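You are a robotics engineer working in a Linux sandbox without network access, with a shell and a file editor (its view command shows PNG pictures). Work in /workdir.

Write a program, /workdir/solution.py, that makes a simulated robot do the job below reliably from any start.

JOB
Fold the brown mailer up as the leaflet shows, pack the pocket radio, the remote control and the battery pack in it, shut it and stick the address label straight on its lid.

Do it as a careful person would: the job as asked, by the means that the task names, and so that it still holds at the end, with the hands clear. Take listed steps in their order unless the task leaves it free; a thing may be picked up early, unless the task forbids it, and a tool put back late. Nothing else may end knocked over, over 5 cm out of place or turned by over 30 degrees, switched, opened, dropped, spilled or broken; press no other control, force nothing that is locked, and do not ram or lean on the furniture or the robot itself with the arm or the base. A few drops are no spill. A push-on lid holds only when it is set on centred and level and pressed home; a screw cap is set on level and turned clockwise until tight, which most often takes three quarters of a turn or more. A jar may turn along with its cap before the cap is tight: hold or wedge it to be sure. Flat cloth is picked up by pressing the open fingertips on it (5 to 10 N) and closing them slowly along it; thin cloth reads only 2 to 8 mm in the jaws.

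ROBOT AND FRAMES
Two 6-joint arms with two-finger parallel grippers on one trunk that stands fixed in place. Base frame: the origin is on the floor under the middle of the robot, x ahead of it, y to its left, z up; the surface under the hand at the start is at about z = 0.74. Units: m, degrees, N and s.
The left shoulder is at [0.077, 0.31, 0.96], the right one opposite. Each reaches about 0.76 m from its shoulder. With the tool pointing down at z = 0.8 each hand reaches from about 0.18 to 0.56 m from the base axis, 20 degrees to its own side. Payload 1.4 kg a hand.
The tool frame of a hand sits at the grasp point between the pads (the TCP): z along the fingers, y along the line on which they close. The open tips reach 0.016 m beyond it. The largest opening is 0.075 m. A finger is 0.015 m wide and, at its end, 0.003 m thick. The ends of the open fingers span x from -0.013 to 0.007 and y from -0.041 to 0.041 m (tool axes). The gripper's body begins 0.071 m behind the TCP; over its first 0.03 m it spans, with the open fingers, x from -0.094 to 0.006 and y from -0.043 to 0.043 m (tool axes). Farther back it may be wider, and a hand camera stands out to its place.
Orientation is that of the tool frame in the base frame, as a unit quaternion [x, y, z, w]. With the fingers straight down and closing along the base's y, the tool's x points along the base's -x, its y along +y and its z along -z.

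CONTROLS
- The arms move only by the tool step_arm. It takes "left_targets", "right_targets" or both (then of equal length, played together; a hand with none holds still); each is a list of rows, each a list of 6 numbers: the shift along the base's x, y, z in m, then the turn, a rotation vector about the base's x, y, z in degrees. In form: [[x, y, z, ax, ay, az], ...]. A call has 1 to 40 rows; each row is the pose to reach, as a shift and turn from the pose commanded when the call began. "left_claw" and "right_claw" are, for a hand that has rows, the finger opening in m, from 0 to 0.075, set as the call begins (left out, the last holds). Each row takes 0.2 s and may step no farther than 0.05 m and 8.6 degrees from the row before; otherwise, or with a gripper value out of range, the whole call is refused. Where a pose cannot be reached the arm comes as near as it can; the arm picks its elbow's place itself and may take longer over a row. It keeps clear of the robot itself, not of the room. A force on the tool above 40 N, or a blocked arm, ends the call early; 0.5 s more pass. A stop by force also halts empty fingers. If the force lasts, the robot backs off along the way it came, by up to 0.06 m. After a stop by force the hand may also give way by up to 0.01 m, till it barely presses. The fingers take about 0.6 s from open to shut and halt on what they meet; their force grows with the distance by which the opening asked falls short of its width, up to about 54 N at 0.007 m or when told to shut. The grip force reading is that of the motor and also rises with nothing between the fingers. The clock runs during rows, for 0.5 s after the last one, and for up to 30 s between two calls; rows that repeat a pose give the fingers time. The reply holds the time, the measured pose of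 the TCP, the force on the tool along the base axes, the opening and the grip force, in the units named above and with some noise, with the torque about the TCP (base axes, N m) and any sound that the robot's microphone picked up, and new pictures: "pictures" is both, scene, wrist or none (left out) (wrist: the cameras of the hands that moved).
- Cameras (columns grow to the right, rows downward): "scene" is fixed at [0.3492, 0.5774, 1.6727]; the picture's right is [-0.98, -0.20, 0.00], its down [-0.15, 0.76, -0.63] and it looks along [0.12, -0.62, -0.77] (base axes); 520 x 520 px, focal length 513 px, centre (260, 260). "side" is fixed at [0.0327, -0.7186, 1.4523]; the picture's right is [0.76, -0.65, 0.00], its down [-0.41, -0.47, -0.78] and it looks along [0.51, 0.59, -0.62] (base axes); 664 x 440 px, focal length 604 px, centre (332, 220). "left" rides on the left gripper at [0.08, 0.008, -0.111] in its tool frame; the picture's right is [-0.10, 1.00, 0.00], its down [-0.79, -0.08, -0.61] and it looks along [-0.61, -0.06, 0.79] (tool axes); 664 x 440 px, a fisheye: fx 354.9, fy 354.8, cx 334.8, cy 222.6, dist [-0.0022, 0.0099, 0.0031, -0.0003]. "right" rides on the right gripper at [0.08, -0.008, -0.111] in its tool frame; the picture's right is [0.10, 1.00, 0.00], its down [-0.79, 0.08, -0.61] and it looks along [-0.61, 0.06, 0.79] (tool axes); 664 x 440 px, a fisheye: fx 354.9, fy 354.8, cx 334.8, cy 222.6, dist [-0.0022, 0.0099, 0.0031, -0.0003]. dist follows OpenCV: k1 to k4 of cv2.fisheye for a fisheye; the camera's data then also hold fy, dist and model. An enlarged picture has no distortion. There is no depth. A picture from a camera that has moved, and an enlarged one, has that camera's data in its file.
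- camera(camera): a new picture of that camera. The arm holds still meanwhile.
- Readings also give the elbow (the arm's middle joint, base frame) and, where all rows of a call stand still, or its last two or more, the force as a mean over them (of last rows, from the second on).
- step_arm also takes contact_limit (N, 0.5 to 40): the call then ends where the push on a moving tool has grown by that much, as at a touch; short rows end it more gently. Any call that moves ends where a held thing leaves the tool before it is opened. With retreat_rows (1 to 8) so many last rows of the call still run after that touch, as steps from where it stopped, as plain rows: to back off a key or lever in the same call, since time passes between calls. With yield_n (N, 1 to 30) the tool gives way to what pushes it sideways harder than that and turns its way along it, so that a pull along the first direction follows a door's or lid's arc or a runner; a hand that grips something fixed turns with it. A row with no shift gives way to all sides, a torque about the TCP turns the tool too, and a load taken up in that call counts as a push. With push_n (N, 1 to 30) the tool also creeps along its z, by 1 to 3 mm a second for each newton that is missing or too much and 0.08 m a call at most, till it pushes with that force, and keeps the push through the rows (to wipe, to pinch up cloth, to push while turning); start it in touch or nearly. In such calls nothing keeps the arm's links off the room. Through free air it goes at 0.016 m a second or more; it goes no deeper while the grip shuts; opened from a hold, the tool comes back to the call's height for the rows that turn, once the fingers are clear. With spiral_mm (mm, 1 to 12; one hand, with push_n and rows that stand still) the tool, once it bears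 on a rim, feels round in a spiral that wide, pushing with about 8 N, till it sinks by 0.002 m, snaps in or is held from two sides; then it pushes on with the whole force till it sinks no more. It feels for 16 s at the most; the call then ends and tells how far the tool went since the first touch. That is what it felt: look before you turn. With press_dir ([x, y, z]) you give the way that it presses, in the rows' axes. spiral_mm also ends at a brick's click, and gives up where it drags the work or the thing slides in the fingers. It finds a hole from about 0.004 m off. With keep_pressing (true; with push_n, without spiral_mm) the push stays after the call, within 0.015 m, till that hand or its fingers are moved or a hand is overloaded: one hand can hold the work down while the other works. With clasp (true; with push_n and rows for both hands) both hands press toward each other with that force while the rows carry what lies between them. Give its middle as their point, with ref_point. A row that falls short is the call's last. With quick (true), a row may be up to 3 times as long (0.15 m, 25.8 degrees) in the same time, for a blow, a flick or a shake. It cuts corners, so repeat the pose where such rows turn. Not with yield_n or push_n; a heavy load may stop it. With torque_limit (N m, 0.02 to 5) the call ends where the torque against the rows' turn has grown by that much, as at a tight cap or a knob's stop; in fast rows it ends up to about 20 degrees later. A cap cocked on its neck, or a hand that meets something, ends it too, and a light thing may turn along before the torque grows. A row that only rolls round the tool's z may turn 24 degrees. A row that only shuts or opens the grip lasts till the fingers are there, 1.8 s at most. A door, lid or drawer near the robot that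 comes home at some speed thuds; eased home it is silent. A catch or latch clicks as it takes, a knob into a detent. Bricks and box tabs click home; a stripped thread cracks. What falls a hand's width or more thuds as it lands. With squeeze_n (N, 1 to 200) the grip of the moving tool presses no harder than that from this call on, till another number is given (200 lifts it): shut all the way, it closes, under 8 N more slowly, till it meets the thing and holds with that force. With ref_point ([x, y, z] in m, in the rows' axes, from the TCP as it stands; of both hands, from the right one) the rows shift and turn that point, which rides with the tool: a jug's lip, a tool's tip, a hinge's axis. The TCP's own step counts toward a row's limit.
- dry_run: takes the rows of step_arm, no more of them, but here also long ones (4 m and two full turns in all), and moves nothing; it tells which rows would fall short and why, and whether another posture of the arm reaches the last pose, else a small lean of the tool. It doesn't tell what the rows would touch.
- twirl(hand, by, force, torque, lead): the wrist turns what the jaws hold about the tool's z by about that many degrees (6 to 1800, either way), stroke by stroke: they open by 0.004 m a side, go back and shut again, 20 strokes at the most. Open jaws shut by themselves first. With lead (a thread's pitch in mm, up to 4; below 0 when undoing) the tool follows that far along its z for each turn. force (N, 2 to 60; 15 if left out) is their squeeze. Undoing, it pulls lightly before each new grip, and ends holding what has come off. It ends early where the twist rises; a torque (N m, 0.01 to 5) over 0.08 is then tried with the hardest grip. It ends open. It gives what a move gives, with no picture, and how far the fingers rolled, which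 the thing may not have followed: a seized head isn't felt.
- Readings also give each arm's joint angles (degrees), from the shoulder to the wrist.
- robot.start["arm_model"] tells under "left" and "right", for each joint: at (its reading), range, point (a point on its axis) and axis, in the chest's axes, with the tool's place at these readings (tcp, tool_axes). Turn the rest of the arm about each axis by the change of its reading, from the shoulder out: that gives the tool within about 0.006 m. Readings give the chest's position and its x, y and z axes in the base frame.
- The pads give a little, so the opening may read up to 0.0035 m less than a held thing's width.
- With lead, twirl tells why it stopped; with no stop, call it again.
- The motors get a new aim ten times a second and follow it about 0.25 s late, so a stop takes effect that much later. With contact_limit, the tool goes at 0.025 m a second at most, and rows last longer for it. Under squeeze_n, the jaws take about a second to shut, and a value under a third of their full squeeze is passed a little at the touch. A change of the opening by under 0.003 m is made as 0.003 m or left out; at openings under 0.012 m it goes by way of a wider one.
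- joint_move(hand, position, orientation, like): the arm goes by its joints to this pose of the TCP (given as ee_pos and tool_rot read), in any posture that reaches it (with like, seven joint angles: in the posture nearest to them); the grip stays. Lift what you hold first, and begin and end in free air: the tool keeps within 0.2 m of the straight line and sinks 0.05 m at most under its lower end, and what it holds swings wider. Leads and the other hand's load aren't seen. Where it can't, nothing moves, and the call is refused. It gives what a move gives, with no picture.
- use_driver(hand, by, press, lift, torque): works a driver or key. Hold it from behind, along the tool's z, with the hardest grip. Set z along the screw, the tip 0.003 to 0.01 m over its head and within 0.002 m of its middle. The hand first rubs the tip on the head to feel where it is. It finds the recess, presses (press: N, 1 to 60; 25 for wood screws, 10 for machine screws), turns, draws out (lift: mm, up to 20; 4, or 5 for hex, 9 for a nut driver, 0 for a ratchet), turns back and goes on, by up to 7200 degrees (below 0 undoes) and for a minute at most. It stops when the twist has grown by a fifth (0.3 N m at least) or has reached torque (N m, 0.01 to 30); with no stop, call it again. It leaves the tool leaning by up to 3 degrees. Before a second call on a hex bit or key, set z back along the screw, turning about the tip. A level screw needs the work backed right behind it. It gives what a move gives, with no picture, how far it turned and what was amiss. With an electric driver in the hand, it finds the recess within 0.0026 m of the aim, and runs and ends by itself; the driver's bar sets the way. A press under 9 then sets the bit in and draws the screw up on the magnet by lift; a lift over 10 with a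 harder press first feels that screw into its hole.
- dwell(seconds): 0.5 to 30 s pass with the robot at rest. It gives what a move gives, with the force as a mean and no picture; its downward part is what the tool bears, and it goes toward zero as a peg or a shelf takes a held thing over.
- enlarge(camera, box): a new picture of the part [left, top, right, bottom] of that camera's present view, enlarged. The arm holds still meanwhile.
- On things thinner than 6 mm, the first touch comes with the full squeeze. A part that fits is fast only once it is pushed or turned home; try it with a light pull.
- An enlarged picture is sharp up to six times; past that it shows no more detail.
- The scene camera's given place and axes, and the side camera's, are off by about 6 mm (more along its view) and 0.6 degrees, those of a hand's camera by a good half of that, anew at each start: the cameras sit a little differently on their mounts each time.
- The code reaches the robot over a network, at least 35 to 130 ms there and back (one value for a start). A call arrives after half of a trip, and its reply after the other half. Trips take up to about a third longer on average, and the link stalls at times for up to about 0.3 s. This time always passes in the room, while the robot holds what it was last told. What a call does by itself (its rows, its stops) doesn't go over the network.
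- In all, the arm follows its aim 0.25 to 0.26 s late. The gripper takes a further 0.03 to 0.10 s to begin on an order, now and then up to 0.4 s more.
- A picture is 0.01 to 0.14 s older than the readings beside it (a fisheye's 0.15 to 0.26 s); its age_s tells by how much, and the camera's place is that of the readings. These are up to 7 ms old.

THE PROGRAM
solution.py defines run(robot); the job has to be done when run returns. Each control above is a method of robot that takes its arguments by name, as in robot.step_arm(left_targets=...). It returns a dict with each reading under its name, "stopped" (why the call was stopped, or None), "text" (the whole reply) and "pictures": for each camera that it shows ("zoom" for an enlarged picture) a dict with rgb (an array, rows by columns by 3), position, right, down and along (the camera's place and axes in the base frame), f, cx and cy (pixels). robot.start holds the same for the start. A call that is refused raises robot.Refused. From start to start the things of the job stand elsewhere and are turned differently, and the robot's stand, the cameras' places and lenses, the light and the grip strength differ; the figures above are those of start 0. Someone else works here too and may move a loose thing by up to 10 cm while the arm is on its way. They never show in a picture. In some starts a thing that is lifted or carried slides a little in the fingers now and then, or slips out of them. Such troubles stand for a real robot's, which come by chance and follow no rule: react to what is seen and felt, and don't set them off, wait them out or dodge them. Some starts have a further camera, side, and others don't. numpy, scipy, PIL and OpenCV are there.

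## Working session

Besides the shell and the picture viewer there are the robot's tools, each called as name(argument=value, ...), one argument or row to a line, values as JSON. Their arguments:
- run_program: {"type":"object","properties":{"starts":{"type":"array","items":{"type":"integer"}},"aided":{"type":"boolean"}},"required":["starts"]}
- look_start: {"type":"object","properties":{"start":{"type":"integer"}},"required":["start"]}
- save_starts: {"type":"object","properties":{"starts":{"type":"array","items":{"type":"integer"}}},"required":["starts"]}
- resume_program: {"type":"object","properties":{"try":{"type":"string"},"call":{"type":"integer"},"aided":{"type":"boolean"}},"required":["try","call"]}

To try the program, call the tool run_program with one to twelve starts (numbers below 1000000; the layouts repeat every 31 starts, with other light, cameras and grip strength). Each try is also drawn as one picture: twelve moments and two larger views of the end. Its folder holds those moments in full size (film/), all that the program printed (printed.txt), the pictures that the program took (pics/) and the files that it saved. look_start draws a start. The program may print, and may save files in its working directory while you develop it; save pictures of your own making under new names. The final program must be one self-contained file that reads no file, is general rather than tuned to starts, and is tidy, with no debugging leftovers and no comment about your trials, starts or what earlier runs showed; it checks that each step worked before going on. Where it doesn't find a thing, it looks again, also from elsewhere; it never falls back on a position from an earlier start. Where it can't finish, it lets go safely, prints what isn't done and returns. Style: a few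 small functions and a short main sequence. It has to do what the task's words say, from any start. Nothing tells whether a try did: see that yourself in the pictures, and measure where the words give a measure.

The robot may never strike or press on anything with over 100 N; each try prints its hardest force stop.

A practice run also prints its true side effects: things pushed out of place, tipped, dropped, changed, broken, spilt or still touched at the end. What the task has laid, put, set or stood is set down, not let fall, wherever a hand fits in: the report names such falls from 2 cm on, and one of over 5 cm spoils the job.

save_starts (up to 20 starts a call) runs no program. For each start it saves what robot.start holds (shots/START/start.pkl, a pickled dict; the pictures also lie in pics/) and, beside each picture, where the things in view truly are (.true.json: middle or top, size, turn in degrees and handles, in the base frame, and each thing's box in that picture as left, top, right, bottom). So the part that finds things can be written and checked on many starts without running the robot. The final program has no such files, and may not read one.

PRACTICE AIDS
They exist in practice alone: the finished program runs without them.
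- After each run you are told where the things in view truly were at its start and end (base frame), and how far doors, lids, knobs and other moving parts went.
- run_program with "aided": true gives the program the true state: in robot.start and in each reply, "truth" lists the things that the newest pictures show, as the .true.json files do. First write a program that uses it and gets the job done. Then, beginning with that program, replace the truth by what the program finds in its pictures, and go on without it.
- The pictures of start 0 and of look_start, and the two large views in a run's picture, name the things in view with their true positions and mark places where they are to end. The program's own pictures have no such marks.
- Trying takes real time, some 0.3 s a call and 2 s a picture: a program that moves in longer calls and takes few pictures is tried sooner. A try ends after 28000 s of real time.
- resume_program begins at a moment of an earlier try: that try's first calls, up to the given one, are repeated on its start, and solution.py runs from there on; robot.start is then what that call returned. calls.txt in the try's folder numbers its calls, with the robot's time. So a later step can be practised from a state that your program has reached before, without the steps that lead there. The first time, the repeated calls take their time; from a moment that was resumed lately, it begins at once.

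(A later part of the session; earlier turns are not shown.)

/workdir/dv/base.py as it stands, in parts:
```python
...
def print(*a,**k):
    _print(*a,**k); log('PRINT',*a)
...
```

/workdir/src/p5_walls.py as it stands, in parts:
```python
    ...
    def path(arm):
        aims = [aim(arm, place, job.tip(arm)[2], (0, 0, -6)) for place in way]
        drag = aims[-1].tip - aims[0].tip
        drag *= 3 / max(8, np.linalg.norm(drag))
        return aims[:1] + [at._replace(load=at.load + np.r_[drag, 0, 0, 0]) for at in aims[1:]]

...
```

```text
truly, parts that move: brown mailer front wall turns from 90 (shut) to 0 (open) degrees: 0 at the start, -1.8 to 161.4 on the way, 89.3 at the end; brown mailer right front ear turns from 90 (shut) to 0 (open) degrees: -0 at the start, -74.7 to 163.9 on the way, 89.5 at the end; brown mailer left front ear turns from 90 (shut) to 0 (open) degrees: -0 at the start, -78.7 to 164.2 on the way, 89.5 at the end; brown mailer right outer wall turns from 90 (shut) to 0 (open) degrees: -0 at the start, -0 to 90.4 on the way, 89.6 at the end; brown mailer right wall top turns from 90 (shut) to 0 (open) degrees: 0 at the start, -0.1 to 99.3 on the way, 85.3 at the end; brown mailer left outer wall turns from 90 (shut) to 0 (open) degrees: -0 at the start, -0 to 90.4 on the way, 89.6 at the end; brown mailer back wall turns from 90 (shut) to 0 (open) degrees: -0 at the start, -0.1 to 109.3 on the way, 91.1 at the end; brown mailer right inner wall turns from 90 (shut) to 0 (open) degrees: 0 at the start, -0.1 to 110.1 on the way, 94.1 at the end
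the mailer is folded, packed, shut and labelled

start 1023: the program ran to its end; ended at 862 s after 485 calls; force stops 0; side effects: none; picture: runs/149_start1023/film.png
truly, at the start (base frame, m): brown mailer middle [0.453, -0.14, 0.741], turned -129.0 degrees; pocket radio middle [0.407, 0.209, 0.748], turned -94.0 degrees; brown mailer inside top [0.456, -0.143, 0.743], turned -129.0 degrees; remote control middle [0.486, 0.251, 0.748], turned -89.0 degrees; battery pack middle [0.594, 0.232, 0.748], turned -75.0 degrees; address label middle [0.534, -0.466, 0.815], turned -98.0 degrees; brown mailer right front ear middle [0.311, -0.179, 0.741], turned to -0.0 degrees (shut 90.0, open 0.0); brown mailer right outer wall middle [0.37, -0.244, 0.741], turned to -0.0 degrees (shut 90.0, open 0.0); brown mailer right wall top middle [0.346, -0.273, 0.741], turned to -0.0 degrees (shut 90.0, open 0.0); brown mailer right inner wall middle [0.323, -0.301, 0.741], turned to 0.0 degrees (shut 90.0, open 0.0); brown mailer front wall middle [0.384, -0.085, 0.741], turned to 0.0 degrees (shut 90.0, open 0.0); brown mailer right back ear middle [0.446, -0.287, 0.741], turned to 0.0 degrees (shut 90.0, open 0.0); brown mailer back wall middle [0.521, -0.195, 0.741], turned to -0.0 degrees (shut 90.0, open 0.0); brown mailer right lid wing middle [0.518, -0.337, 0.741], turned to 0.0 degrees (shut 90.0, open 0.0); brown mailer left front ear middle [0.459, 0.007, 0.741], turned to -0.0 degrees (shut 90.0, open 0.0); brown mailer left outer wall middle [0.535, -0.037, 0.741], turned to -0.0 degrees (shut 90.0, open 0.0)
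truly, at the end (base frame, m): brown mailer middle [0.432, 0.006, 0.741], turned -69.0 degrees; pocket radio middle [0.435, 0.014, 0.751], turned -67.0 degrees; remote control middle [0.437, 0.011, 0.767], turned -70.0 degrees; battery pack middle [0.434, 0.009, 0.782], turned -161.0 degrees; address label middle [0.441, -0.011, 0.809], turned -70.0 degrees; brown mailer left wall top middle [0.398, 0.095, 0.81], turned to 84.6 degrees (shut 90.0, open 0.0); brown mailer right wall top middle [0.466, -0.083, 0.81], turned to 85.9 degrees (shut 90.0, open 0.0); brown mailer right front ear middle [0.437, -0.093, 0.774], turned to 89.5 degrees (shut 90.0, open 0.0); brown mailer left outer wall middle [0.397, 0.099, 0.776], turned to 89.6 degrees (shut 90.0, open 0.0); brown mailer left lid wing middle [0.402, 0.089, 0.782], turned to 89.1 degrees (shut 90.0, open 0.0); brown mailer left back ear middle [0.426, 0.106, 0.774], turned to 89.5 degrees (shut 90.0, open 0.0); brown mailer left inner wall middle [0.399, 0.092, 0.777], turned to 94.8 degrees (shut 90.0, open 0.0); brown mailer right outer wall middle [0.467, -0.086, 0.776], turned to 89.6 degrees (shut 90.0, open 0.0); brown mailer right lid wing middle [0.464, -0.075, 0.782], turned to 89.1 degrees (shut 90.0, open 0.0); brown mailer right inner wall middle [0.464, -0.079, 0.777], turned to 93.4 degrees (shut 90.0, open 0.0); brown mailer right back ear middle [0.493, -0.072, 0.774], turned to 89.5 degrees (shut 90.0, open 0.0)
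truly, parts that move: brown mailer right front ear turns from 90 (shut) to 0 (open) degrees: -0 at the start, -70.5 to 164.6 on the way, 89.5 at the end; brown mailer right outer wall turns from 90 (shut) to 0 (open) degrees: -0 at the start, -0 to 90.4 on the way, 89.6 at the end; brown mailer right wall top turns from 90 (shut) to 0 (open) degrees: -0 at the start, -0.4 to 99.4 on the way, 85.9 at the end; brown mailer right inner wall turns from 90 (shut) to 0 (open) degrees: 0 at the start, -0.2 to 110 on the way, 93.4 at the end; brown mailer front wall turns from 90 (shut) to 0 (open) degrees: 0 at the start, 0 to 160.5 on the way, 89.3 at the end; brown mailer right back ear turns from 90 (shut) to 0 (open) degrees: 0 at the start, 0 to 145.2 on the way, 89.5 at the end; brown mailer back wall turns from 90 (shut) to 0 (open) degrees: -0 at the start, -0.1 to 107.8 on the way, 91.1 at the end; brown mailer right lid wing turns from 90 (shut) to 0 (open) degrees: 0 at the start, 0 to 102.5 on the way, 89.1 at the end
the mailer is folded, packed, shut and labelled
```

```bash
cd /workdir && diff solution.py runs/149_start1012/solution.py && echo same && ls runs/149_start1018 && grep -n -i "stop" runs/149_start1018/calls.txt | head -30; cat runs/149_start1018/printed.txt
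```

```text
same
calls.txt
film
film.png
pics
printed.txt
solution.py
pack: the pocket radio is not where it was
pack: the pocket radio slipped from the fingers
pack: stopped in row 6 (right hand): the force on the tool passed its limit at 40 N (the readings are from after the stop); the commanded pose is now the measured one
pack: the remote control slipped from the fingers
the mailer is folded, packed, shut and labelled
```

View /workdir/runs/149_start1018/film.png

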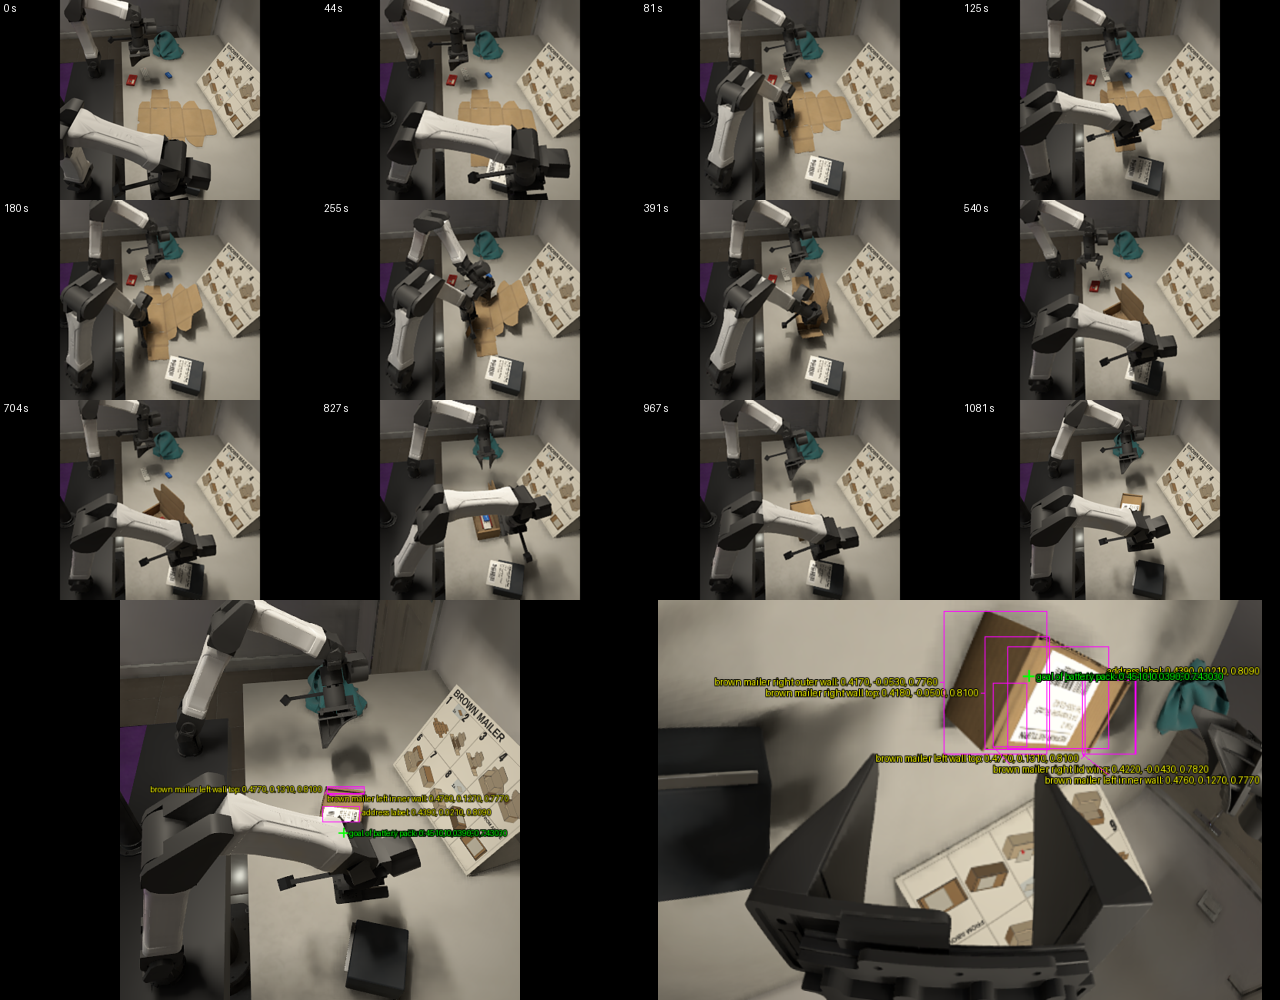

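```bash
cd /workdir && wc -l runs/149_start1018/calls.txt && sed -n 1,5p runs/149_start1018/calls.txt | cut -c1-200; ls runs/149_start1018/pics | tr '\n' ' '; echo; cat src/p7_pack.py
```

```text
602 runs/149_start1018/calls.txt
1 2.3 s step_arm
2 2.4 s camera
3 2.6 s camera
4 4.7 s step_arm
5 4.8 s camera
000_left.json 000_left.png 000_right.json 000_right.png 000_scene.json 000_scene.png 000_side.json 000_side.png 002_left.json 002_left.png 003_right.json 003_right.png 005_left.json 005_left.png 006_right.json 006_right.png 009_left.json 009_left.png 010_right.json 010_right.png 013_left.json 013_left.png 014_right.json 014_right.png 016_left.json 016_left.png 017_right.json 017_right.png 020_left.json 020_left.png 021_right.json 021_right.png 023_left.json 023_left.png 024_right.json 024_right.png 027_left.json 027_left.png 029_left.json 029_left.png 032_left.json 032_left.png 034_left.json 034_left.png 037_right.json 037_right.png 039_right.json 039_right.png 041_right.json 041_right.png 044_right.json 044_right.png 046_right.json 046_right.png 049_right.json 049_right.png 051_left.json 051_left.png 052_right.json 052_right.png 062_left.json 062_left.png 063_right.json 063_right.png 077_left.json 077_left.png 078_right.json 078_right.png 094_left.json 094_left.png 095_right.json 095_right.png 106_left.json 106_left.png 133_left.json 133_left.png 151_left.json 151_left.png 152_right.json 152_right.png 160_left.json 160_left.png 168_left.json 168_left.png 176_left.json 176_left.png 190_left.json 190_left.png 191_right.json 191_right.png 199_right.json 199_right.png 207_right.json 207_right.png 215_right.json 215_right.png 228_left.json 228_left.png 229_right.json 229_right.png 237_right.json 237_right.png 248_left.json 248_left.png 284_left.json 284_left.png 285_right.json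 285_right.png 291_right.json 291_right.png 325_left.json 325_left.png 326_right.json 326_right.png 333_left.json 333_left.png 334_right.json 334_right.png 336_left.json 336_left.png 339_left.json 339_left.png 345_left.json 345_left.png 346_right.json 346_right.png 348_left.json 348_left.png 352_left.json 352_left.png 361_right.json 361_right.png 369_left.json 369_left.png 370_right.json 370_right.png 374_left.json 374_left.png 381_left.json 381_left.png 382_right.json 382_right.png 397_left.json 397_left.png 398_right.json 398_right.png 401_left.json 401_left.png 408_left.json 408_left.png 409_right.json 409_right.png 416_left.json 416_left.png 417_right.json 417_right.png 423_left.json 423_left.png 424_right.json 424_right.png 426_left.json 426_left.png 429_left.json 429_left.png 439_right.json 439_right.png 449_left.json 449_left.png 452_left.json 452_left.png 453_right.json 453_right.png 459_left.json 459_left.png 460_right.json 460_right.png 463_left.json 463_left.png 466_left.json 466_left.png 478_left.json 478_left.png 479_right.json 479_right.png 482_left.json 482_left.png 485_left.json 485_left.png 489_left.json 489_left.png 498_right.json 498_right.png 508_left.json 508_left.png 511_left.json 511_left.png 512_right.json 512_right.png 514_left.json 514_left.png 517_left.json 517_left.png 527_right.json 527_right.png 537_left.json 537_left.png 540_left.json 540_left.png 541_right.json 541_right.png 547_left.json 547_left.png 548_right.json 548_right.png 559_left.json 559_left.png 560_right.json 560_right.png 568_right.json 568_right.png 581_right.json 581_right.png 592_right.json 592_right.png 600_left.json 600_left.png 601_right.json 601_right.png 602_left.json 602_left.png 604_right.json 604_right.png 606_right.json 606_right.png 608_right.json 608_right.png 611_left.json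 611_left.png 612_right.json 612_right.png 618_left.json 618_left.png 619_right.json 619_right.png 622_left.json 622_left.png 635_right.json 635_right.png 639_right.json 639_right.png 647_left.json 647_left.png 648_right.json 648_right.png 657_left.json 657_left.png 658_right.json 658_right.png 659_right.json 659_right.png 


# ---------------------------------------------------------------- packing

def shift_box(job, place):
    """Clamp the folded mailer between the two hands and slide it to a place, unless it lies there."""
    def aims(*stages):
        return {arm: [beside(job, arm, x, z, 25, force=(-clamp, 0), y=2, pitch=-38) for x, z, clamp in stages] for arm in job.arms}

    for _ in range(4):
        if (abs(job.box.pose - place) < (9, 12, 4)).all():
            return
        before = state_at(job.box.pose)
        job.travel({arm: path[0] for arm, path in aims((140, 100, 0)).items()}, claw=0)
        job.move(aims((115, 36, 0), (102, 36, 0), (102, 36, 7)), step=15)
        job.mailer.put(*place)
        job.move(aims((102, 36, 7)), step=12, turn=3, rest=1)
        job.move(aims((102, 36, 0), (115, 36, 0), (140, 100, 0)), step=15)
        job.review(before)
    raise Trouble("the mailer would not slide into place")


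def grasp_aim(thing, across, turn, roll, pitch):
    """Aim for the open fingers on either side of a thing, the lower one just over the table."""
    height = 1 - 6 * sin(pitch) + (across / 2 + 9) * sin(abs(roll))
    return thing.place.aim(height * Z, spin(2, turn) @ closing_y(-1, roll, pitch))


def best_grasp(job, name):
    """The handiest way to take a thing: the room that it leaves, and its width, turn, roll and pitch."""
    (length, width, _), arm = SIZES[name], job.left
    card, found = job.mailer.posed(job.fold)[0], [(-99, None)]
    for roll, pitch, turn in product((0, 7, -7), (-15, -25, -35), (0, 90, 180)):
        grasp = length if turn == 90 else width, turn, roll, pitch
        aims = [grasp_aim(job.items[name], *grasp).shifted(up * Z) for up in (0, 50)]
        if grasp[0] < 60 and arm.margin(*aims) > 4 and found[-1][0] < 10:
            opening = grasp[0] + 18
            found.append((min(10, headroom(job, arm, aims, opening, name), *[clearance(arm, a, opening, card) for a in aims]), grasp))
    return max(found, key=lambda option: option[0])


def packing_place(job):
    """Where the mailer leaves room to pick the things up, turned so that the wrist clears its lid."""
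    now, others = job.box.pose, neighbours(job)

    def merit(pose):
        job.mailer.put(*pose)
        gap = np.linalg.norm(job.mailer.posed(job.fold)[0][:, None] - others, axis=2).min()
        rooms = [best_grasp(job, name)[0] for name in job.items]
        room = headroom(job, job.right, [beside(job, job.right, 95, 35, 0, y=-5, pitch=-45)], 35)
        return min(gap - 8, room, 10) + rooms[0] + min(rooms) + 4 * (pose is now) - abs(pose[1] + 25) / 50

    places = [vec(max(395, job.edge + 110), y, -64) for y in range(25, -130, -25)]
    best = max(places + [now] * (abs(now - places[0]) < (15, 160, 6)).all().item(), key=merit)
    job.mailer.put(*now)
    return best


def pick(job, name):
    """Take a thing off the table; returns the width held and the hand's pitch."""
    arm, thing = job.left, job.items[name]
    room, grasp = best_grasp(job, name)
    if room < 0:
        raise Trouble(f"there is no way to take the {name}")
    across = grasp[0]
    above = [grasp_aim(thing, *grasp).shifted(up * Z) for up in (140, 110, 80, 50)]
    for aim in max(above, key=lambda aim: min(8, arm.margin(aim))), above[-1]:
        job.travel({arm: aim}, claw=across + 18, rest=1)
    view = View(job, arm)
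    if not lies_at(view, thing, thing.place.pose, 15):
        raise Trouble(f"the {name} is not where it was")
    settle(view, thing)
    aim = grasp_aim(thing, *grasp)
    job.go(arm, aim.shifted(22 * Z), rest=1)
    arm.trim()
    job.go(arm, aim, step=5)
    if arm.point()[2] > aim.tip[2] + 5:
        raise Trouble(f"a finger came down on the {name}")
    job.go(arm, claw=0, squeeze=40, rest=3)
    if not across - 6 < arm.opening < across + 3:
        raise Trouble(f"the fingers missed the {name}")
    return across, grasp[3]


def over_pile(job, pitch, *point):
    return job.box.aim(point, closing_y(-1, 8, pitch))


def stow(job, name, level, across, pitch):
    """Carry a thing low round the lid's wing and set it on the pile; after trouble, put it back."""
    arm, aim, trail = job.left, partial(over_pile, job, pitch), [job.left.aim]

    def carry(*aims):
        for goal in aims:
            job.travel({arm: goal}, claw=across - 8)
            trail.append(goal)
            if arm.opening < across - 6:
                job.items[name].put(*arm.point()[:2], -90)
                raise Trouble(f"the {name} slipped from the fingers")

    try:
        carry(arm.aim.shifted(25 * Z))
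        y, turn = job.tip(arm)[1], arm.joints(aim(-232, -3, 45)) - arm.q
        if y > 20 or abs(turn[5]) > 70:
            carry(Aim(job.box.base((-290, np.clip(y, 130, 220), 36)), arm.pose(arm.q + turn / 4)[1], np.zeros(6)),
                  aim(-290, 130, 36), aim(-260, 40, 40))
        carry(aim(-232, -3, 45))
        job.look(job.right)
        carry(aim(-185, -5, 100), aim(-100, -5, 100), aim(-15, -5, 100), aim(0, 3, 80))
        low = max(level + 3 - 6 * sin(pitch) + across / 2 * sin(8), 87 - 76 * cos(pitch))
        job.go(arm, aim(0, 6, low + 15), step=12)
        job.go(arm, aim(0, 6, low), step=5, rest=1)
    except Trouble:
        for goal in trail[::-1] * (arm.opening > across - 6):
            job.travel({arm: goal}, step=15)
        raise
    job.go(arm, claw=across + 6, rest=3)
    job.go(arm, aim(0, 4, 75), aim(-10, -10, 115), step=15)


def lies_inside(job, name, level):
    """Whether a look into the mailer from above shows a thing on top of the pile."""
    arm, thing, outside = job.left, deepcopy(job.items[name]), over_pile(job, -15, -170, -35, 135)
    if job.tip(arm)[0] < -100:
        job.travel({arm: outside})
    job.go(arm, over_pile(job, -15, -10, -10, 115), claw=65, rest=1)
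    view, thing.height = View(job, arm), thing.height + level
    job.go(arm, outside)
    return seen_near(view, thing, job.box.pose[:2], range(-180, 0, 4)) and (abs(job.box.local(thing.place.origin)) < (70, 35, 1)).all()


def pack(job):
    """Pile the things up in the mailer, the widest first."""
    for name, thing in list(job.items.items()):
        level = 3 + sum(size[2] for packed, size in SIZES.items() if packed not in job.items)
        if name != job.last_taken or not lies_inside(job, name, level):
            shift_box(job, packing_place(job))
            find(job, job.left, {name: thing}, thing.place.pose[:2])
            grip, job.last_taken = pick(job, name), name
            stow(job, name, level, *grip)
            if not lies_inside(job, name, level):
                raise Trouble(f"the {name} is not in the mailer")
        del job.items[name]
        job.review()
```

```bash
cd /workdir && awk '$1>=330 && $1<=470 {printf "%s:%s:%s  ", $1,$2,substr($4,1,4)} END{print ""}' runs/149_start1018/calls.txt; ls runs/149_start1018/film; python3 - <<'E'
from PIL import Image, ImageDraw
import glob
names=['369_left','370_right','374_left','381_left','382_right','397_left','398_right','401_left','408_left','409_right','416_left','417_right','423_left','424_right','426_left','429_left']
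W,H=400,265
im=Image.new('RGB',(W*4,H*4))
for i,n in enumerate(names):
    p=Image.open(f'runs/149_start1018/pics/{n}.png').convert('RGB').resize((W,H))
    ImageDraw.Draw(p).text((4,4),n,fill=(255,255,0))
    im.paste(p,(i%4*W,i//4*H))
im.save('/tmp/m1018.png')
E
```

```text
330:571.8:step  331:576.6:step  332:578.9:step  333:581.5:step  334:583.8:step  335:586.2:step  336:586.4:came  337:586.6:came  338:589.8:step  339:591.5:step  340:592.5:step  341:593.8:step  342:594.7:step  343:596.1:step  344:597.6:step  345:598.6:step  346:600.1:step  347:601.3:step  348:602.8:step  349:604.3:step  350:607.0:step  351:607.1:came  352:607.3:came  353:610.9:step  354:612.7:step  355:612.9:came  356:614.6:step  357:619.4:step  358:621.6:step  359:623.0:step  360:625.3:step  361:627.8:step  362:627.9:came  363:628.1:came  364:631.1:step  365:633.4:step  366:634.7:step  367:636.9:step  368:639.4:step  369:639.5:came  370:639.7:came  371:642.4:step  372:644.9:step  373:646.1:step  374:648.4:step  375:650.9:step  376:651.0:came  377:651.2:came  378:654.2:step  379:654.4:came  380:657.4:step  381:658.8:step  382:658.9:came  383:660.0:step  384:661.7:step  385:663.8:step  386:664.6:step  387:666.0:step  388:667.1:step  389:668.4:step  390:669.4:step  391:669.6:came  392:671.0:step  393:672.3:step  394:673.5:step  395:674.4:step  396:675.8:step  397:677.3:step  398:679.2:step  399:681.2:step  400:682.5:step  401:682.6:came  402:684.3:step  403:687.8:step  404:687.9:came  405:688.1:came  406:691.3:step  407:693.6:step  408:696.0:step  409:698.3:step  410:701.0:step  411:701.1:came  412:701.3:came  413:704.1:step  414:704.3:came  415:708.6:step  416:710.0:step  417:710.2:came  418:711.4:step  419:713.0:step  420:715.1:step  421:716.4:step  422:717.2:step  423:718.5:step  424:719.9:step  425:721.2:step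  426:722.6:step  427:724.1:step  428:727.8:step  429:727.9:came  430:728.1:came  431:731.3:step  432:733.2:step  433:733.3:came  434:735.0:step  435:738.9:step  436:739.0:came  437:743.1:step  438:744.6:step  439:744.8:came  440:746.0:step  441:747.6:step  442:749.7:step  443:750.5:step  444:751.8:step  445:753.1:step  446:754.3:step  447:755.4:step  448:755.5:came  449:756.9:step  450:758.1:step  451:759.4:step  452:760.2:step  453:761.7:step  454:763.2:step  455:764.8:step  456:766.9:step  457:768.1:step  458:768.3:came  459:770.0:step  460:773.6:step  461:773.7:came  462:773.9:came  463:776.5:step  464:776.7:came  465:780.6:step  466:782.1:step  467:782.3:came  468:783.4:step  469:785.1:step  470:787.3:step  
00_0s.png
01_44s.png
02_81s.png
03_125s.png
04_180s.png
05_255s.png
06_391s.png
07_540s.png
08_704s.png
09_827s.png
10_967s.png
11_1081s.png
```

View /tmp/m1018.png

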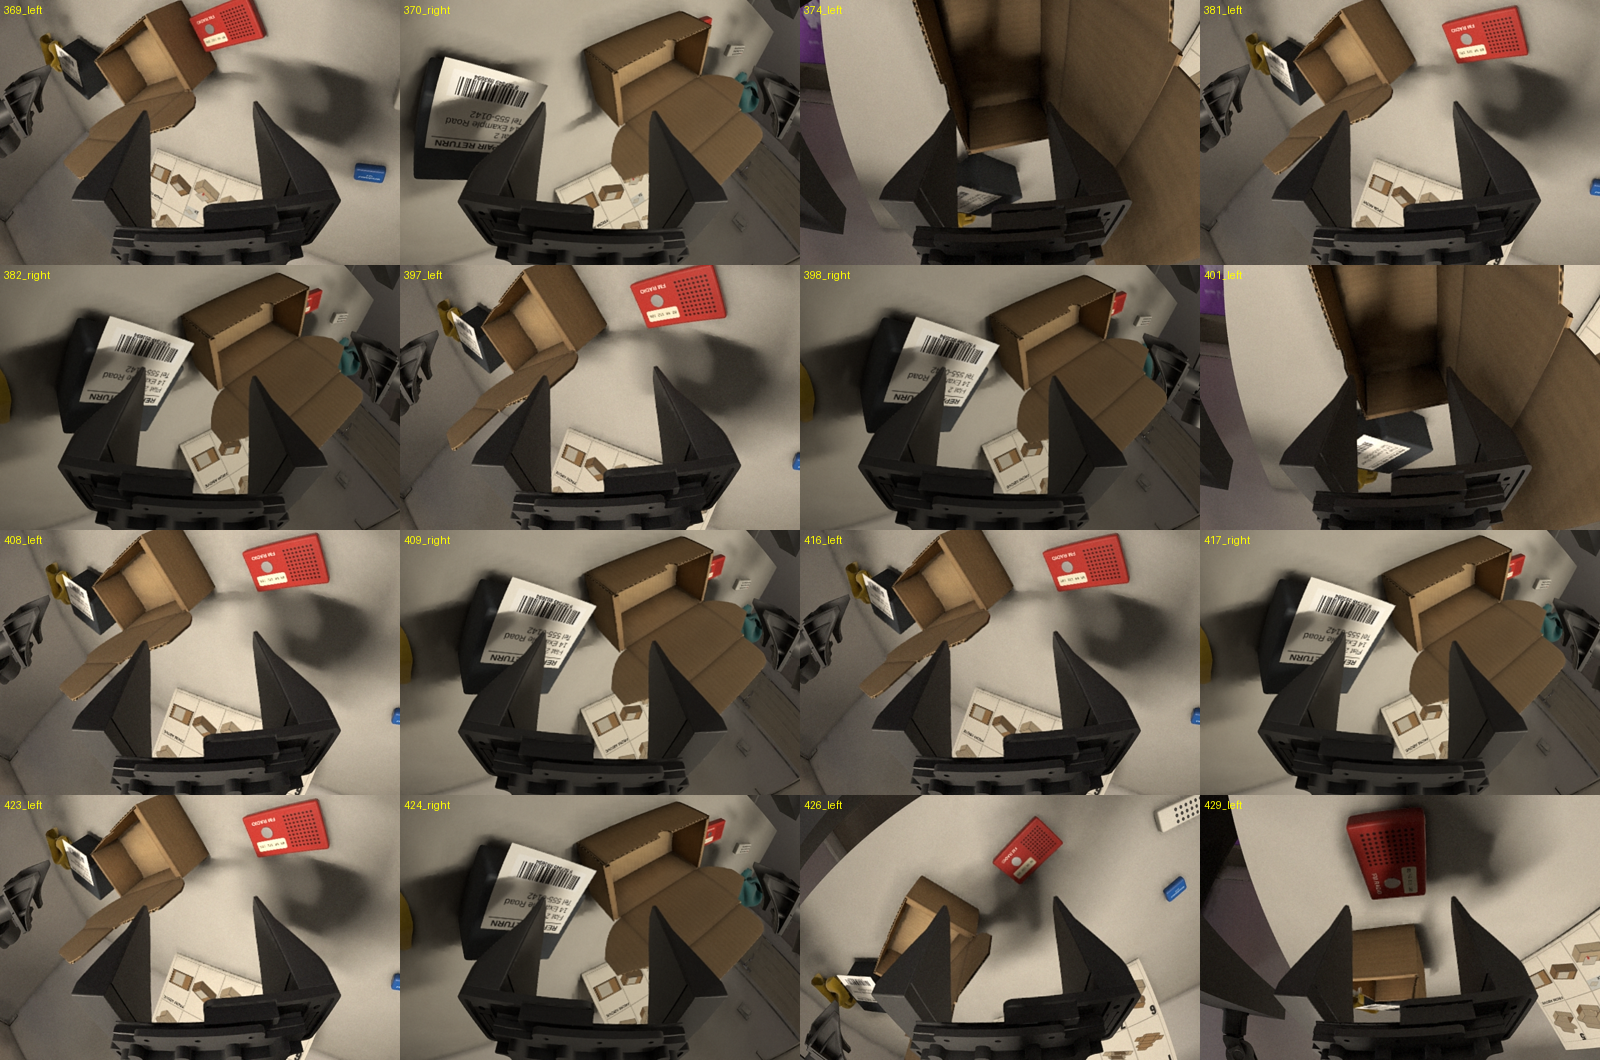

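```bash
cd /workdir && python3 - <<'E'
import glob,os
calls=[l.split() for l in open('runs/149_start1018/calls.txt')]
cams=[c for c in calls if c[3]=='camera']
pics=sorted(os.path.basename(p) for p in glob.glob('runs/149_start1018/pics/*.png') if not os.path.basename(p).startswith('000'))
print(len(cams),len(pics))
for c,p in zip(cams,pics):
    if 330<int(p[:3])<440: print(c[0],c[1],p,end=' | ')
E
echo; cat src/p4_job.py
```

```text
126 126
290 515.0 333_left.png | 291 515.2 334_right.png | 293 518.4 336_left.png | 296 523.5 339_left.png | 302 532.4 345_left.png | 303 532.5 346_right.png | 305 535.6 348_left.png | 308 542.0 352_left.png | 317 553.2 361_right.png | 325 564.7 369_left.png | 326 564.9 370_right.png | 329 570.1 374_left.png | 336 586.4 381_left.png | 337 586.6 382_right.png | 351 607.1 397_left.png | 352 607.3 398_right.png | 355 612.9 401_left.png | 362 627.9 408_left.png | 363 628.1 409_right.png | 369 639.5 416_left.png | 370 639.7 417_right.png | 376 651.0 423_left.png | 377 651.2 424_right.png | 379 654.4 426_left.png | 382 658.9 429_left.png | 391 669.6 439_right.png | 


# ---------------------------------------------------------------- the job's state

SIZES = {"pocket radio": (90, 54, 16), "remote control": (124, 38, 16), "battery pack": (52, 30, 16)}


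class Job(Robot):
    """The robot with what it knows of the mailer and the other things."""

    def __init__(self, link):
        super().__init__(link)
        self.mailer = Sheet("brown", mailer_panels(), 1.35, 2.7)
        self.fold, self.loose = self.mailer.state, {}
        keys = {place: (None, (0, 0), (1, 0), np.add(rectangle(6, 6), place))
                for place in product(np.linspace(-52.2, 22.2, 7), (-10.4, 0, 10.4))}
        self.items = {"pocket radio": Sheet.plain("red", 90, 54, 8, 16), "remote control": Sheet("keys", keys, 16),
                      "battery pack": Sheet.plain("blue", 52, 30, 8, 12)}
        self.label = Sheet.plain("white", 100, 91, 75)
        self.label.yaws, self.label.least_match = (-135, -44), .55
        self.edge, self.views, self.last_taken = None, [], None

    @property
    def box(self):
        return self.mailer.place

    def tip(self, arm, at=(0, 0, 0)):
        """Where a point of a tool is in the mailer's frame."""
        return self.box.local(arm.point(at))

    def expect(self, name, angle, doubt=12):
        """Note what a fold should be by now; one with no doubt is fixed from here on."""
        self.fold[name] = angle
        self.loose = {key: value for key, value in (self.loose | {name: doubt}).items() if value}

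    def look(self, *arms, or_else=()):
        """Correct the mailer's place and folds by what these hands' cameras show.

        or_else lists other states, as they would be had the last move failed.
        """
        self.views = [View(self, arm) for arm in arms or self.arms]
        before, cover, results = dict(self.fold), coverage(self.mailer, self.views), []
        for guess in {}, *or_else:
            for shift, more, turn in (5, 1, 0), (20, 1.5, 0), (50, 1.5, 0), (50, 1.5, 25), (50, 1.5, -25):
                self.fold.update(before | guess)
                self.fold["yaw"] += turn
                folds = {name: more * doubt for name, doubt in (self.loose | dict.fromkeys(guess, 15)).items()}
                match = fit(self.mailer, self.views, folds | {"x": shift, "y": shift, "yaw": 1 + shift / 4})
                results.append((cover(self.fold) - 30 * bool(guess), match, dict(self.fold), dict(self.mailer.doubt)))
                if match > .85 - shift / 400:
                    break
        _, self.match, state, doubts = max(results, key=lambda result: result[0])
        self.fold.update(state if self.match > .6 else before)
        if self.match <= .6:
            raise Trouble("the mailer does not look as it should")
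        self.loose = {name: max(4, doubts[name]) for name in self.loose}

    def ear_angle(self, name):
        """The fold of an ear, by its border against the card behind it; None if it isn't turned in."""
        angles = np.arange(36, 109, 3)
        scores = np.array([self.views[0].contrast(self.mailer, self.fold | {name: angle}, name) for angle in angles])
        return angles[scores.argmax()] if scores.max() > np.median(scores) + .035 else None

    def review(self, *or_else):
        """Take both hands off to the sides and look."""
        self.step_back(*self.arms, claw=75)
        self.look(or_else=or_else)

    def lookout(self, arm):
        """A place beside and above the mailer from which a hand sees it."""
        place = Place(*np.clip(self.box.pose, (385, -100, -95), (450, 60, -85)))
        return place.aim((arm.side * 190, -35, 150), pointing(arm.side, 35, 12, -X))

    def step_back(self, *arms, claw=None):
        self.travel({arm: self.lookout(arm) for arm in arms}, claw=claw, rest=1)

    def let_go(self, arm, opening, up=80):
        self.go(arm, arm.aim.slack(), claw=opening, rest=2)
        self.go(arm, arm.aim.shifted(up * Z))

    def press(self, goals, force):
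        """Come down slowly, each hand on its aim, and bear on what the fingertips meet."""
        self.move({arm: [aim.shifted(15 * Z)] for arm, aim in goals.items()})
        self.move({arm: [aim.shifted(-2 * Z)] for arm, aim in goals.items()}, step=5)
        self.move({arm: [Aim(vec(*aim.tip[:2], arm.point()[2]), aim.axes, vec(0, 0, -force, 0, 0, 0))]
                   for arm, aim in goals.items()})


def viewpoint(job, arm, spot, height):
    """An aim with a clear way to it, from which a hand sees a thing at a spot above its fingers; or None."""
    outward, card = np.degrees(np.arctan2(*(spot - arm.shoulder[:2])[::-1])) / 2 - 90, job.mailer.posed(job.fold)[0]
    for turn, pitch in product((0, 45, 90), (0, -10, -20, -30)):
        tool = spin(2, outward + arm.side * turn) @ closing_x(1, 0, pitch)
        aim = Aim(vec(*spot, TABLE + height + 25) - tool @ (-42, 0, 138), tool, np.zeros(6))
        if headroom(job, arm, [aim], 75) > 24 and min(clearance(arm, at, 75, card) for at in arm.swing(aim, 6)) > 12:
            return aim
    return None


def settle(view, thing):
    """Correct a thing's place by a few millimetres."""
    thing.match = fit(thing, [view], {"x": 3, "y": 3, "yaw": 4}, (.5, .1), (5, 4, 3))


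def seen_near(view, thing, spot, yaws, reach=130):
    """Whether a view shows a thing near a spot; if so, its place is set."""
    if search(thing, view, spot - reach, spot + reach, yaws, 2, .12) < .5:
        return False
    settle(view, thing)
    return True


def lies_at(view, thing, pose, tolerance):
    """Whether a view shows such a thing at that pose, within so many mm and degrees."""
    thing = deepcopy(thing)
    thing.put(*pose)
    settle(view, thing)
    seen = thing.match > .33 or seen_near(view, thing, pose[:2], pose[2] + np.arange(-12, 13, 4))
    return seen and np.abs(thing.place.pose - pose).max() < tolerance


def spot_in(view, thing, spot):
    """Whether a view shows all of a thing clearly; the remote's keys fit both ways round, so its body decides."""
    if not seen_near(view, thing, spot, range(*thing.yaws, 4), 250):
        return False
    if thing.tint == "keys":
        body, (x, y, yaw) = Sheet.plain(None, 122, 36, 15), thing.place.pose
        flipped = dict(x=x - 30 * cos(yaw), y=y - 30 * sin(yaw), yaw=yaw + 180)
        if view.contrast(body, thing.state | flipped | {"face": 0}, "face") > view.contrast(body, thing.state | {"face": 0}, "face") + .02:
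            thing.put(**flipped)
    return thing.match > thing.least_match and sample(view.clear, view.project(thing.posed(thing.state)[0])).mean() > .93


def find(job, arm, things, around):
    """Look from one spot after another, round a point, until each of the things is seen."""
    for step in (0, 0), (80, -60), (-70, 40), (-160, -10), (50, 90), (-50, -110), (-90, 130), (130, 20), (-210, -70), (0, 170):
        spot = np.clip(around + vec(1, -arm.side) * step, (230, -600), (620, 600))
        if aim := viewpoint(job, arm, spot, max(thing.height for thing in things.values())):
            job.travel({arm: aim}, claw=75, rest=1)
            view = View(job, arm)
            things = {name: thing for name, thing in things.items() if not spot_in(view, thing, spot)}
        if not things:
            return
    raise Trouble("not found: " + ", ".join(things))


def survey(job):
    """Look at the flat mailer from many poses to learn where the hands truly are; find all things."""
    views = []
    for aims in zip(survey_poses(-1), survey_poses(1)):
        job.travel(dict(zip(job.arms, aims)), claw=75, rest=1)
        views += [View(job, arm) for arm in job.arms]
    calibrate(job, job.mailer, views)
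    job.edge = table_edge(views)
    find(job, job.left, job.items, vec(470, 290))
    find(job, job.right, {"address label": job.label}, vec(480, -410))


def blocks(job):
    """The label feeder and the things that still lie on the table, each as its place and size."""
    feeder = Place(*job.label.place.base(27 * Y)[:2], job.label.state["yaw"])
    return {name: (thing.place, SIZES[name]) for name, thing in job.items.items()} | {"feeder": (feeder, (124, 146, 75))}


def neighbours(job, but=None):
    """Points round the tops of those blocks."""
    tops = [(Sheet.plain(None, *size), place) for name, (place, size) in blocks(job).items() if name != but]
    return np.concatenate([np.zeros((1, 3))] + [top.posed(top.state | state_at(place.pose))[0] for top, place in tops])


def headroom(job, arm, aims, opening=0, but=None):
    """How far an arm at these aims stays from the other things, the trunk and its joints' limits."""
    trunk = list(product((115, 140, 163), range(-400, 401, 20), (815, 845, 868)))
    shoulder = [arm.shoulder + (125 * cos(a), 125 * sin(a), z) for a in range(-90, 91, 10) for z in (-90, -50, -15)]
    points = np.r_[neighbours(job, but), trunk, shoulder]
    return min(2 * arm.margin(*aims), *[clearance(arm, aim, opening, points) for aim in aims])


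def leeway(job, start, goal):
    """How far the mailer stays from its neighbours at the goal and, less strictly, on its way there."""
    gaps = []
    for pose in np.linspace(start, goal, 6)[1:]:
        card = job.mailer.posed(job.fold | state_at(pose))[0]
        card = card[card[:, 2] < TABLE + 25]
        gaps.append(min((abs(place.local(card)) - np.divide(size, 2))[:, :2].max(1).min() for place, size in blocks(job).values()))
    return min(gaps[-1], min(gaps) + 10)


def roomy_y(job, x, yaw, wish):
    """The y nearest the wish at which the mailer lies well clear of its neighbours."""
    return max(job.fold["y"] + np.arange(-60, 61, 10),
               key=lambda y: min(22, leeway(job, job.box.pose, (x, y, yaw))) - abs(y - wish) / 10)
```

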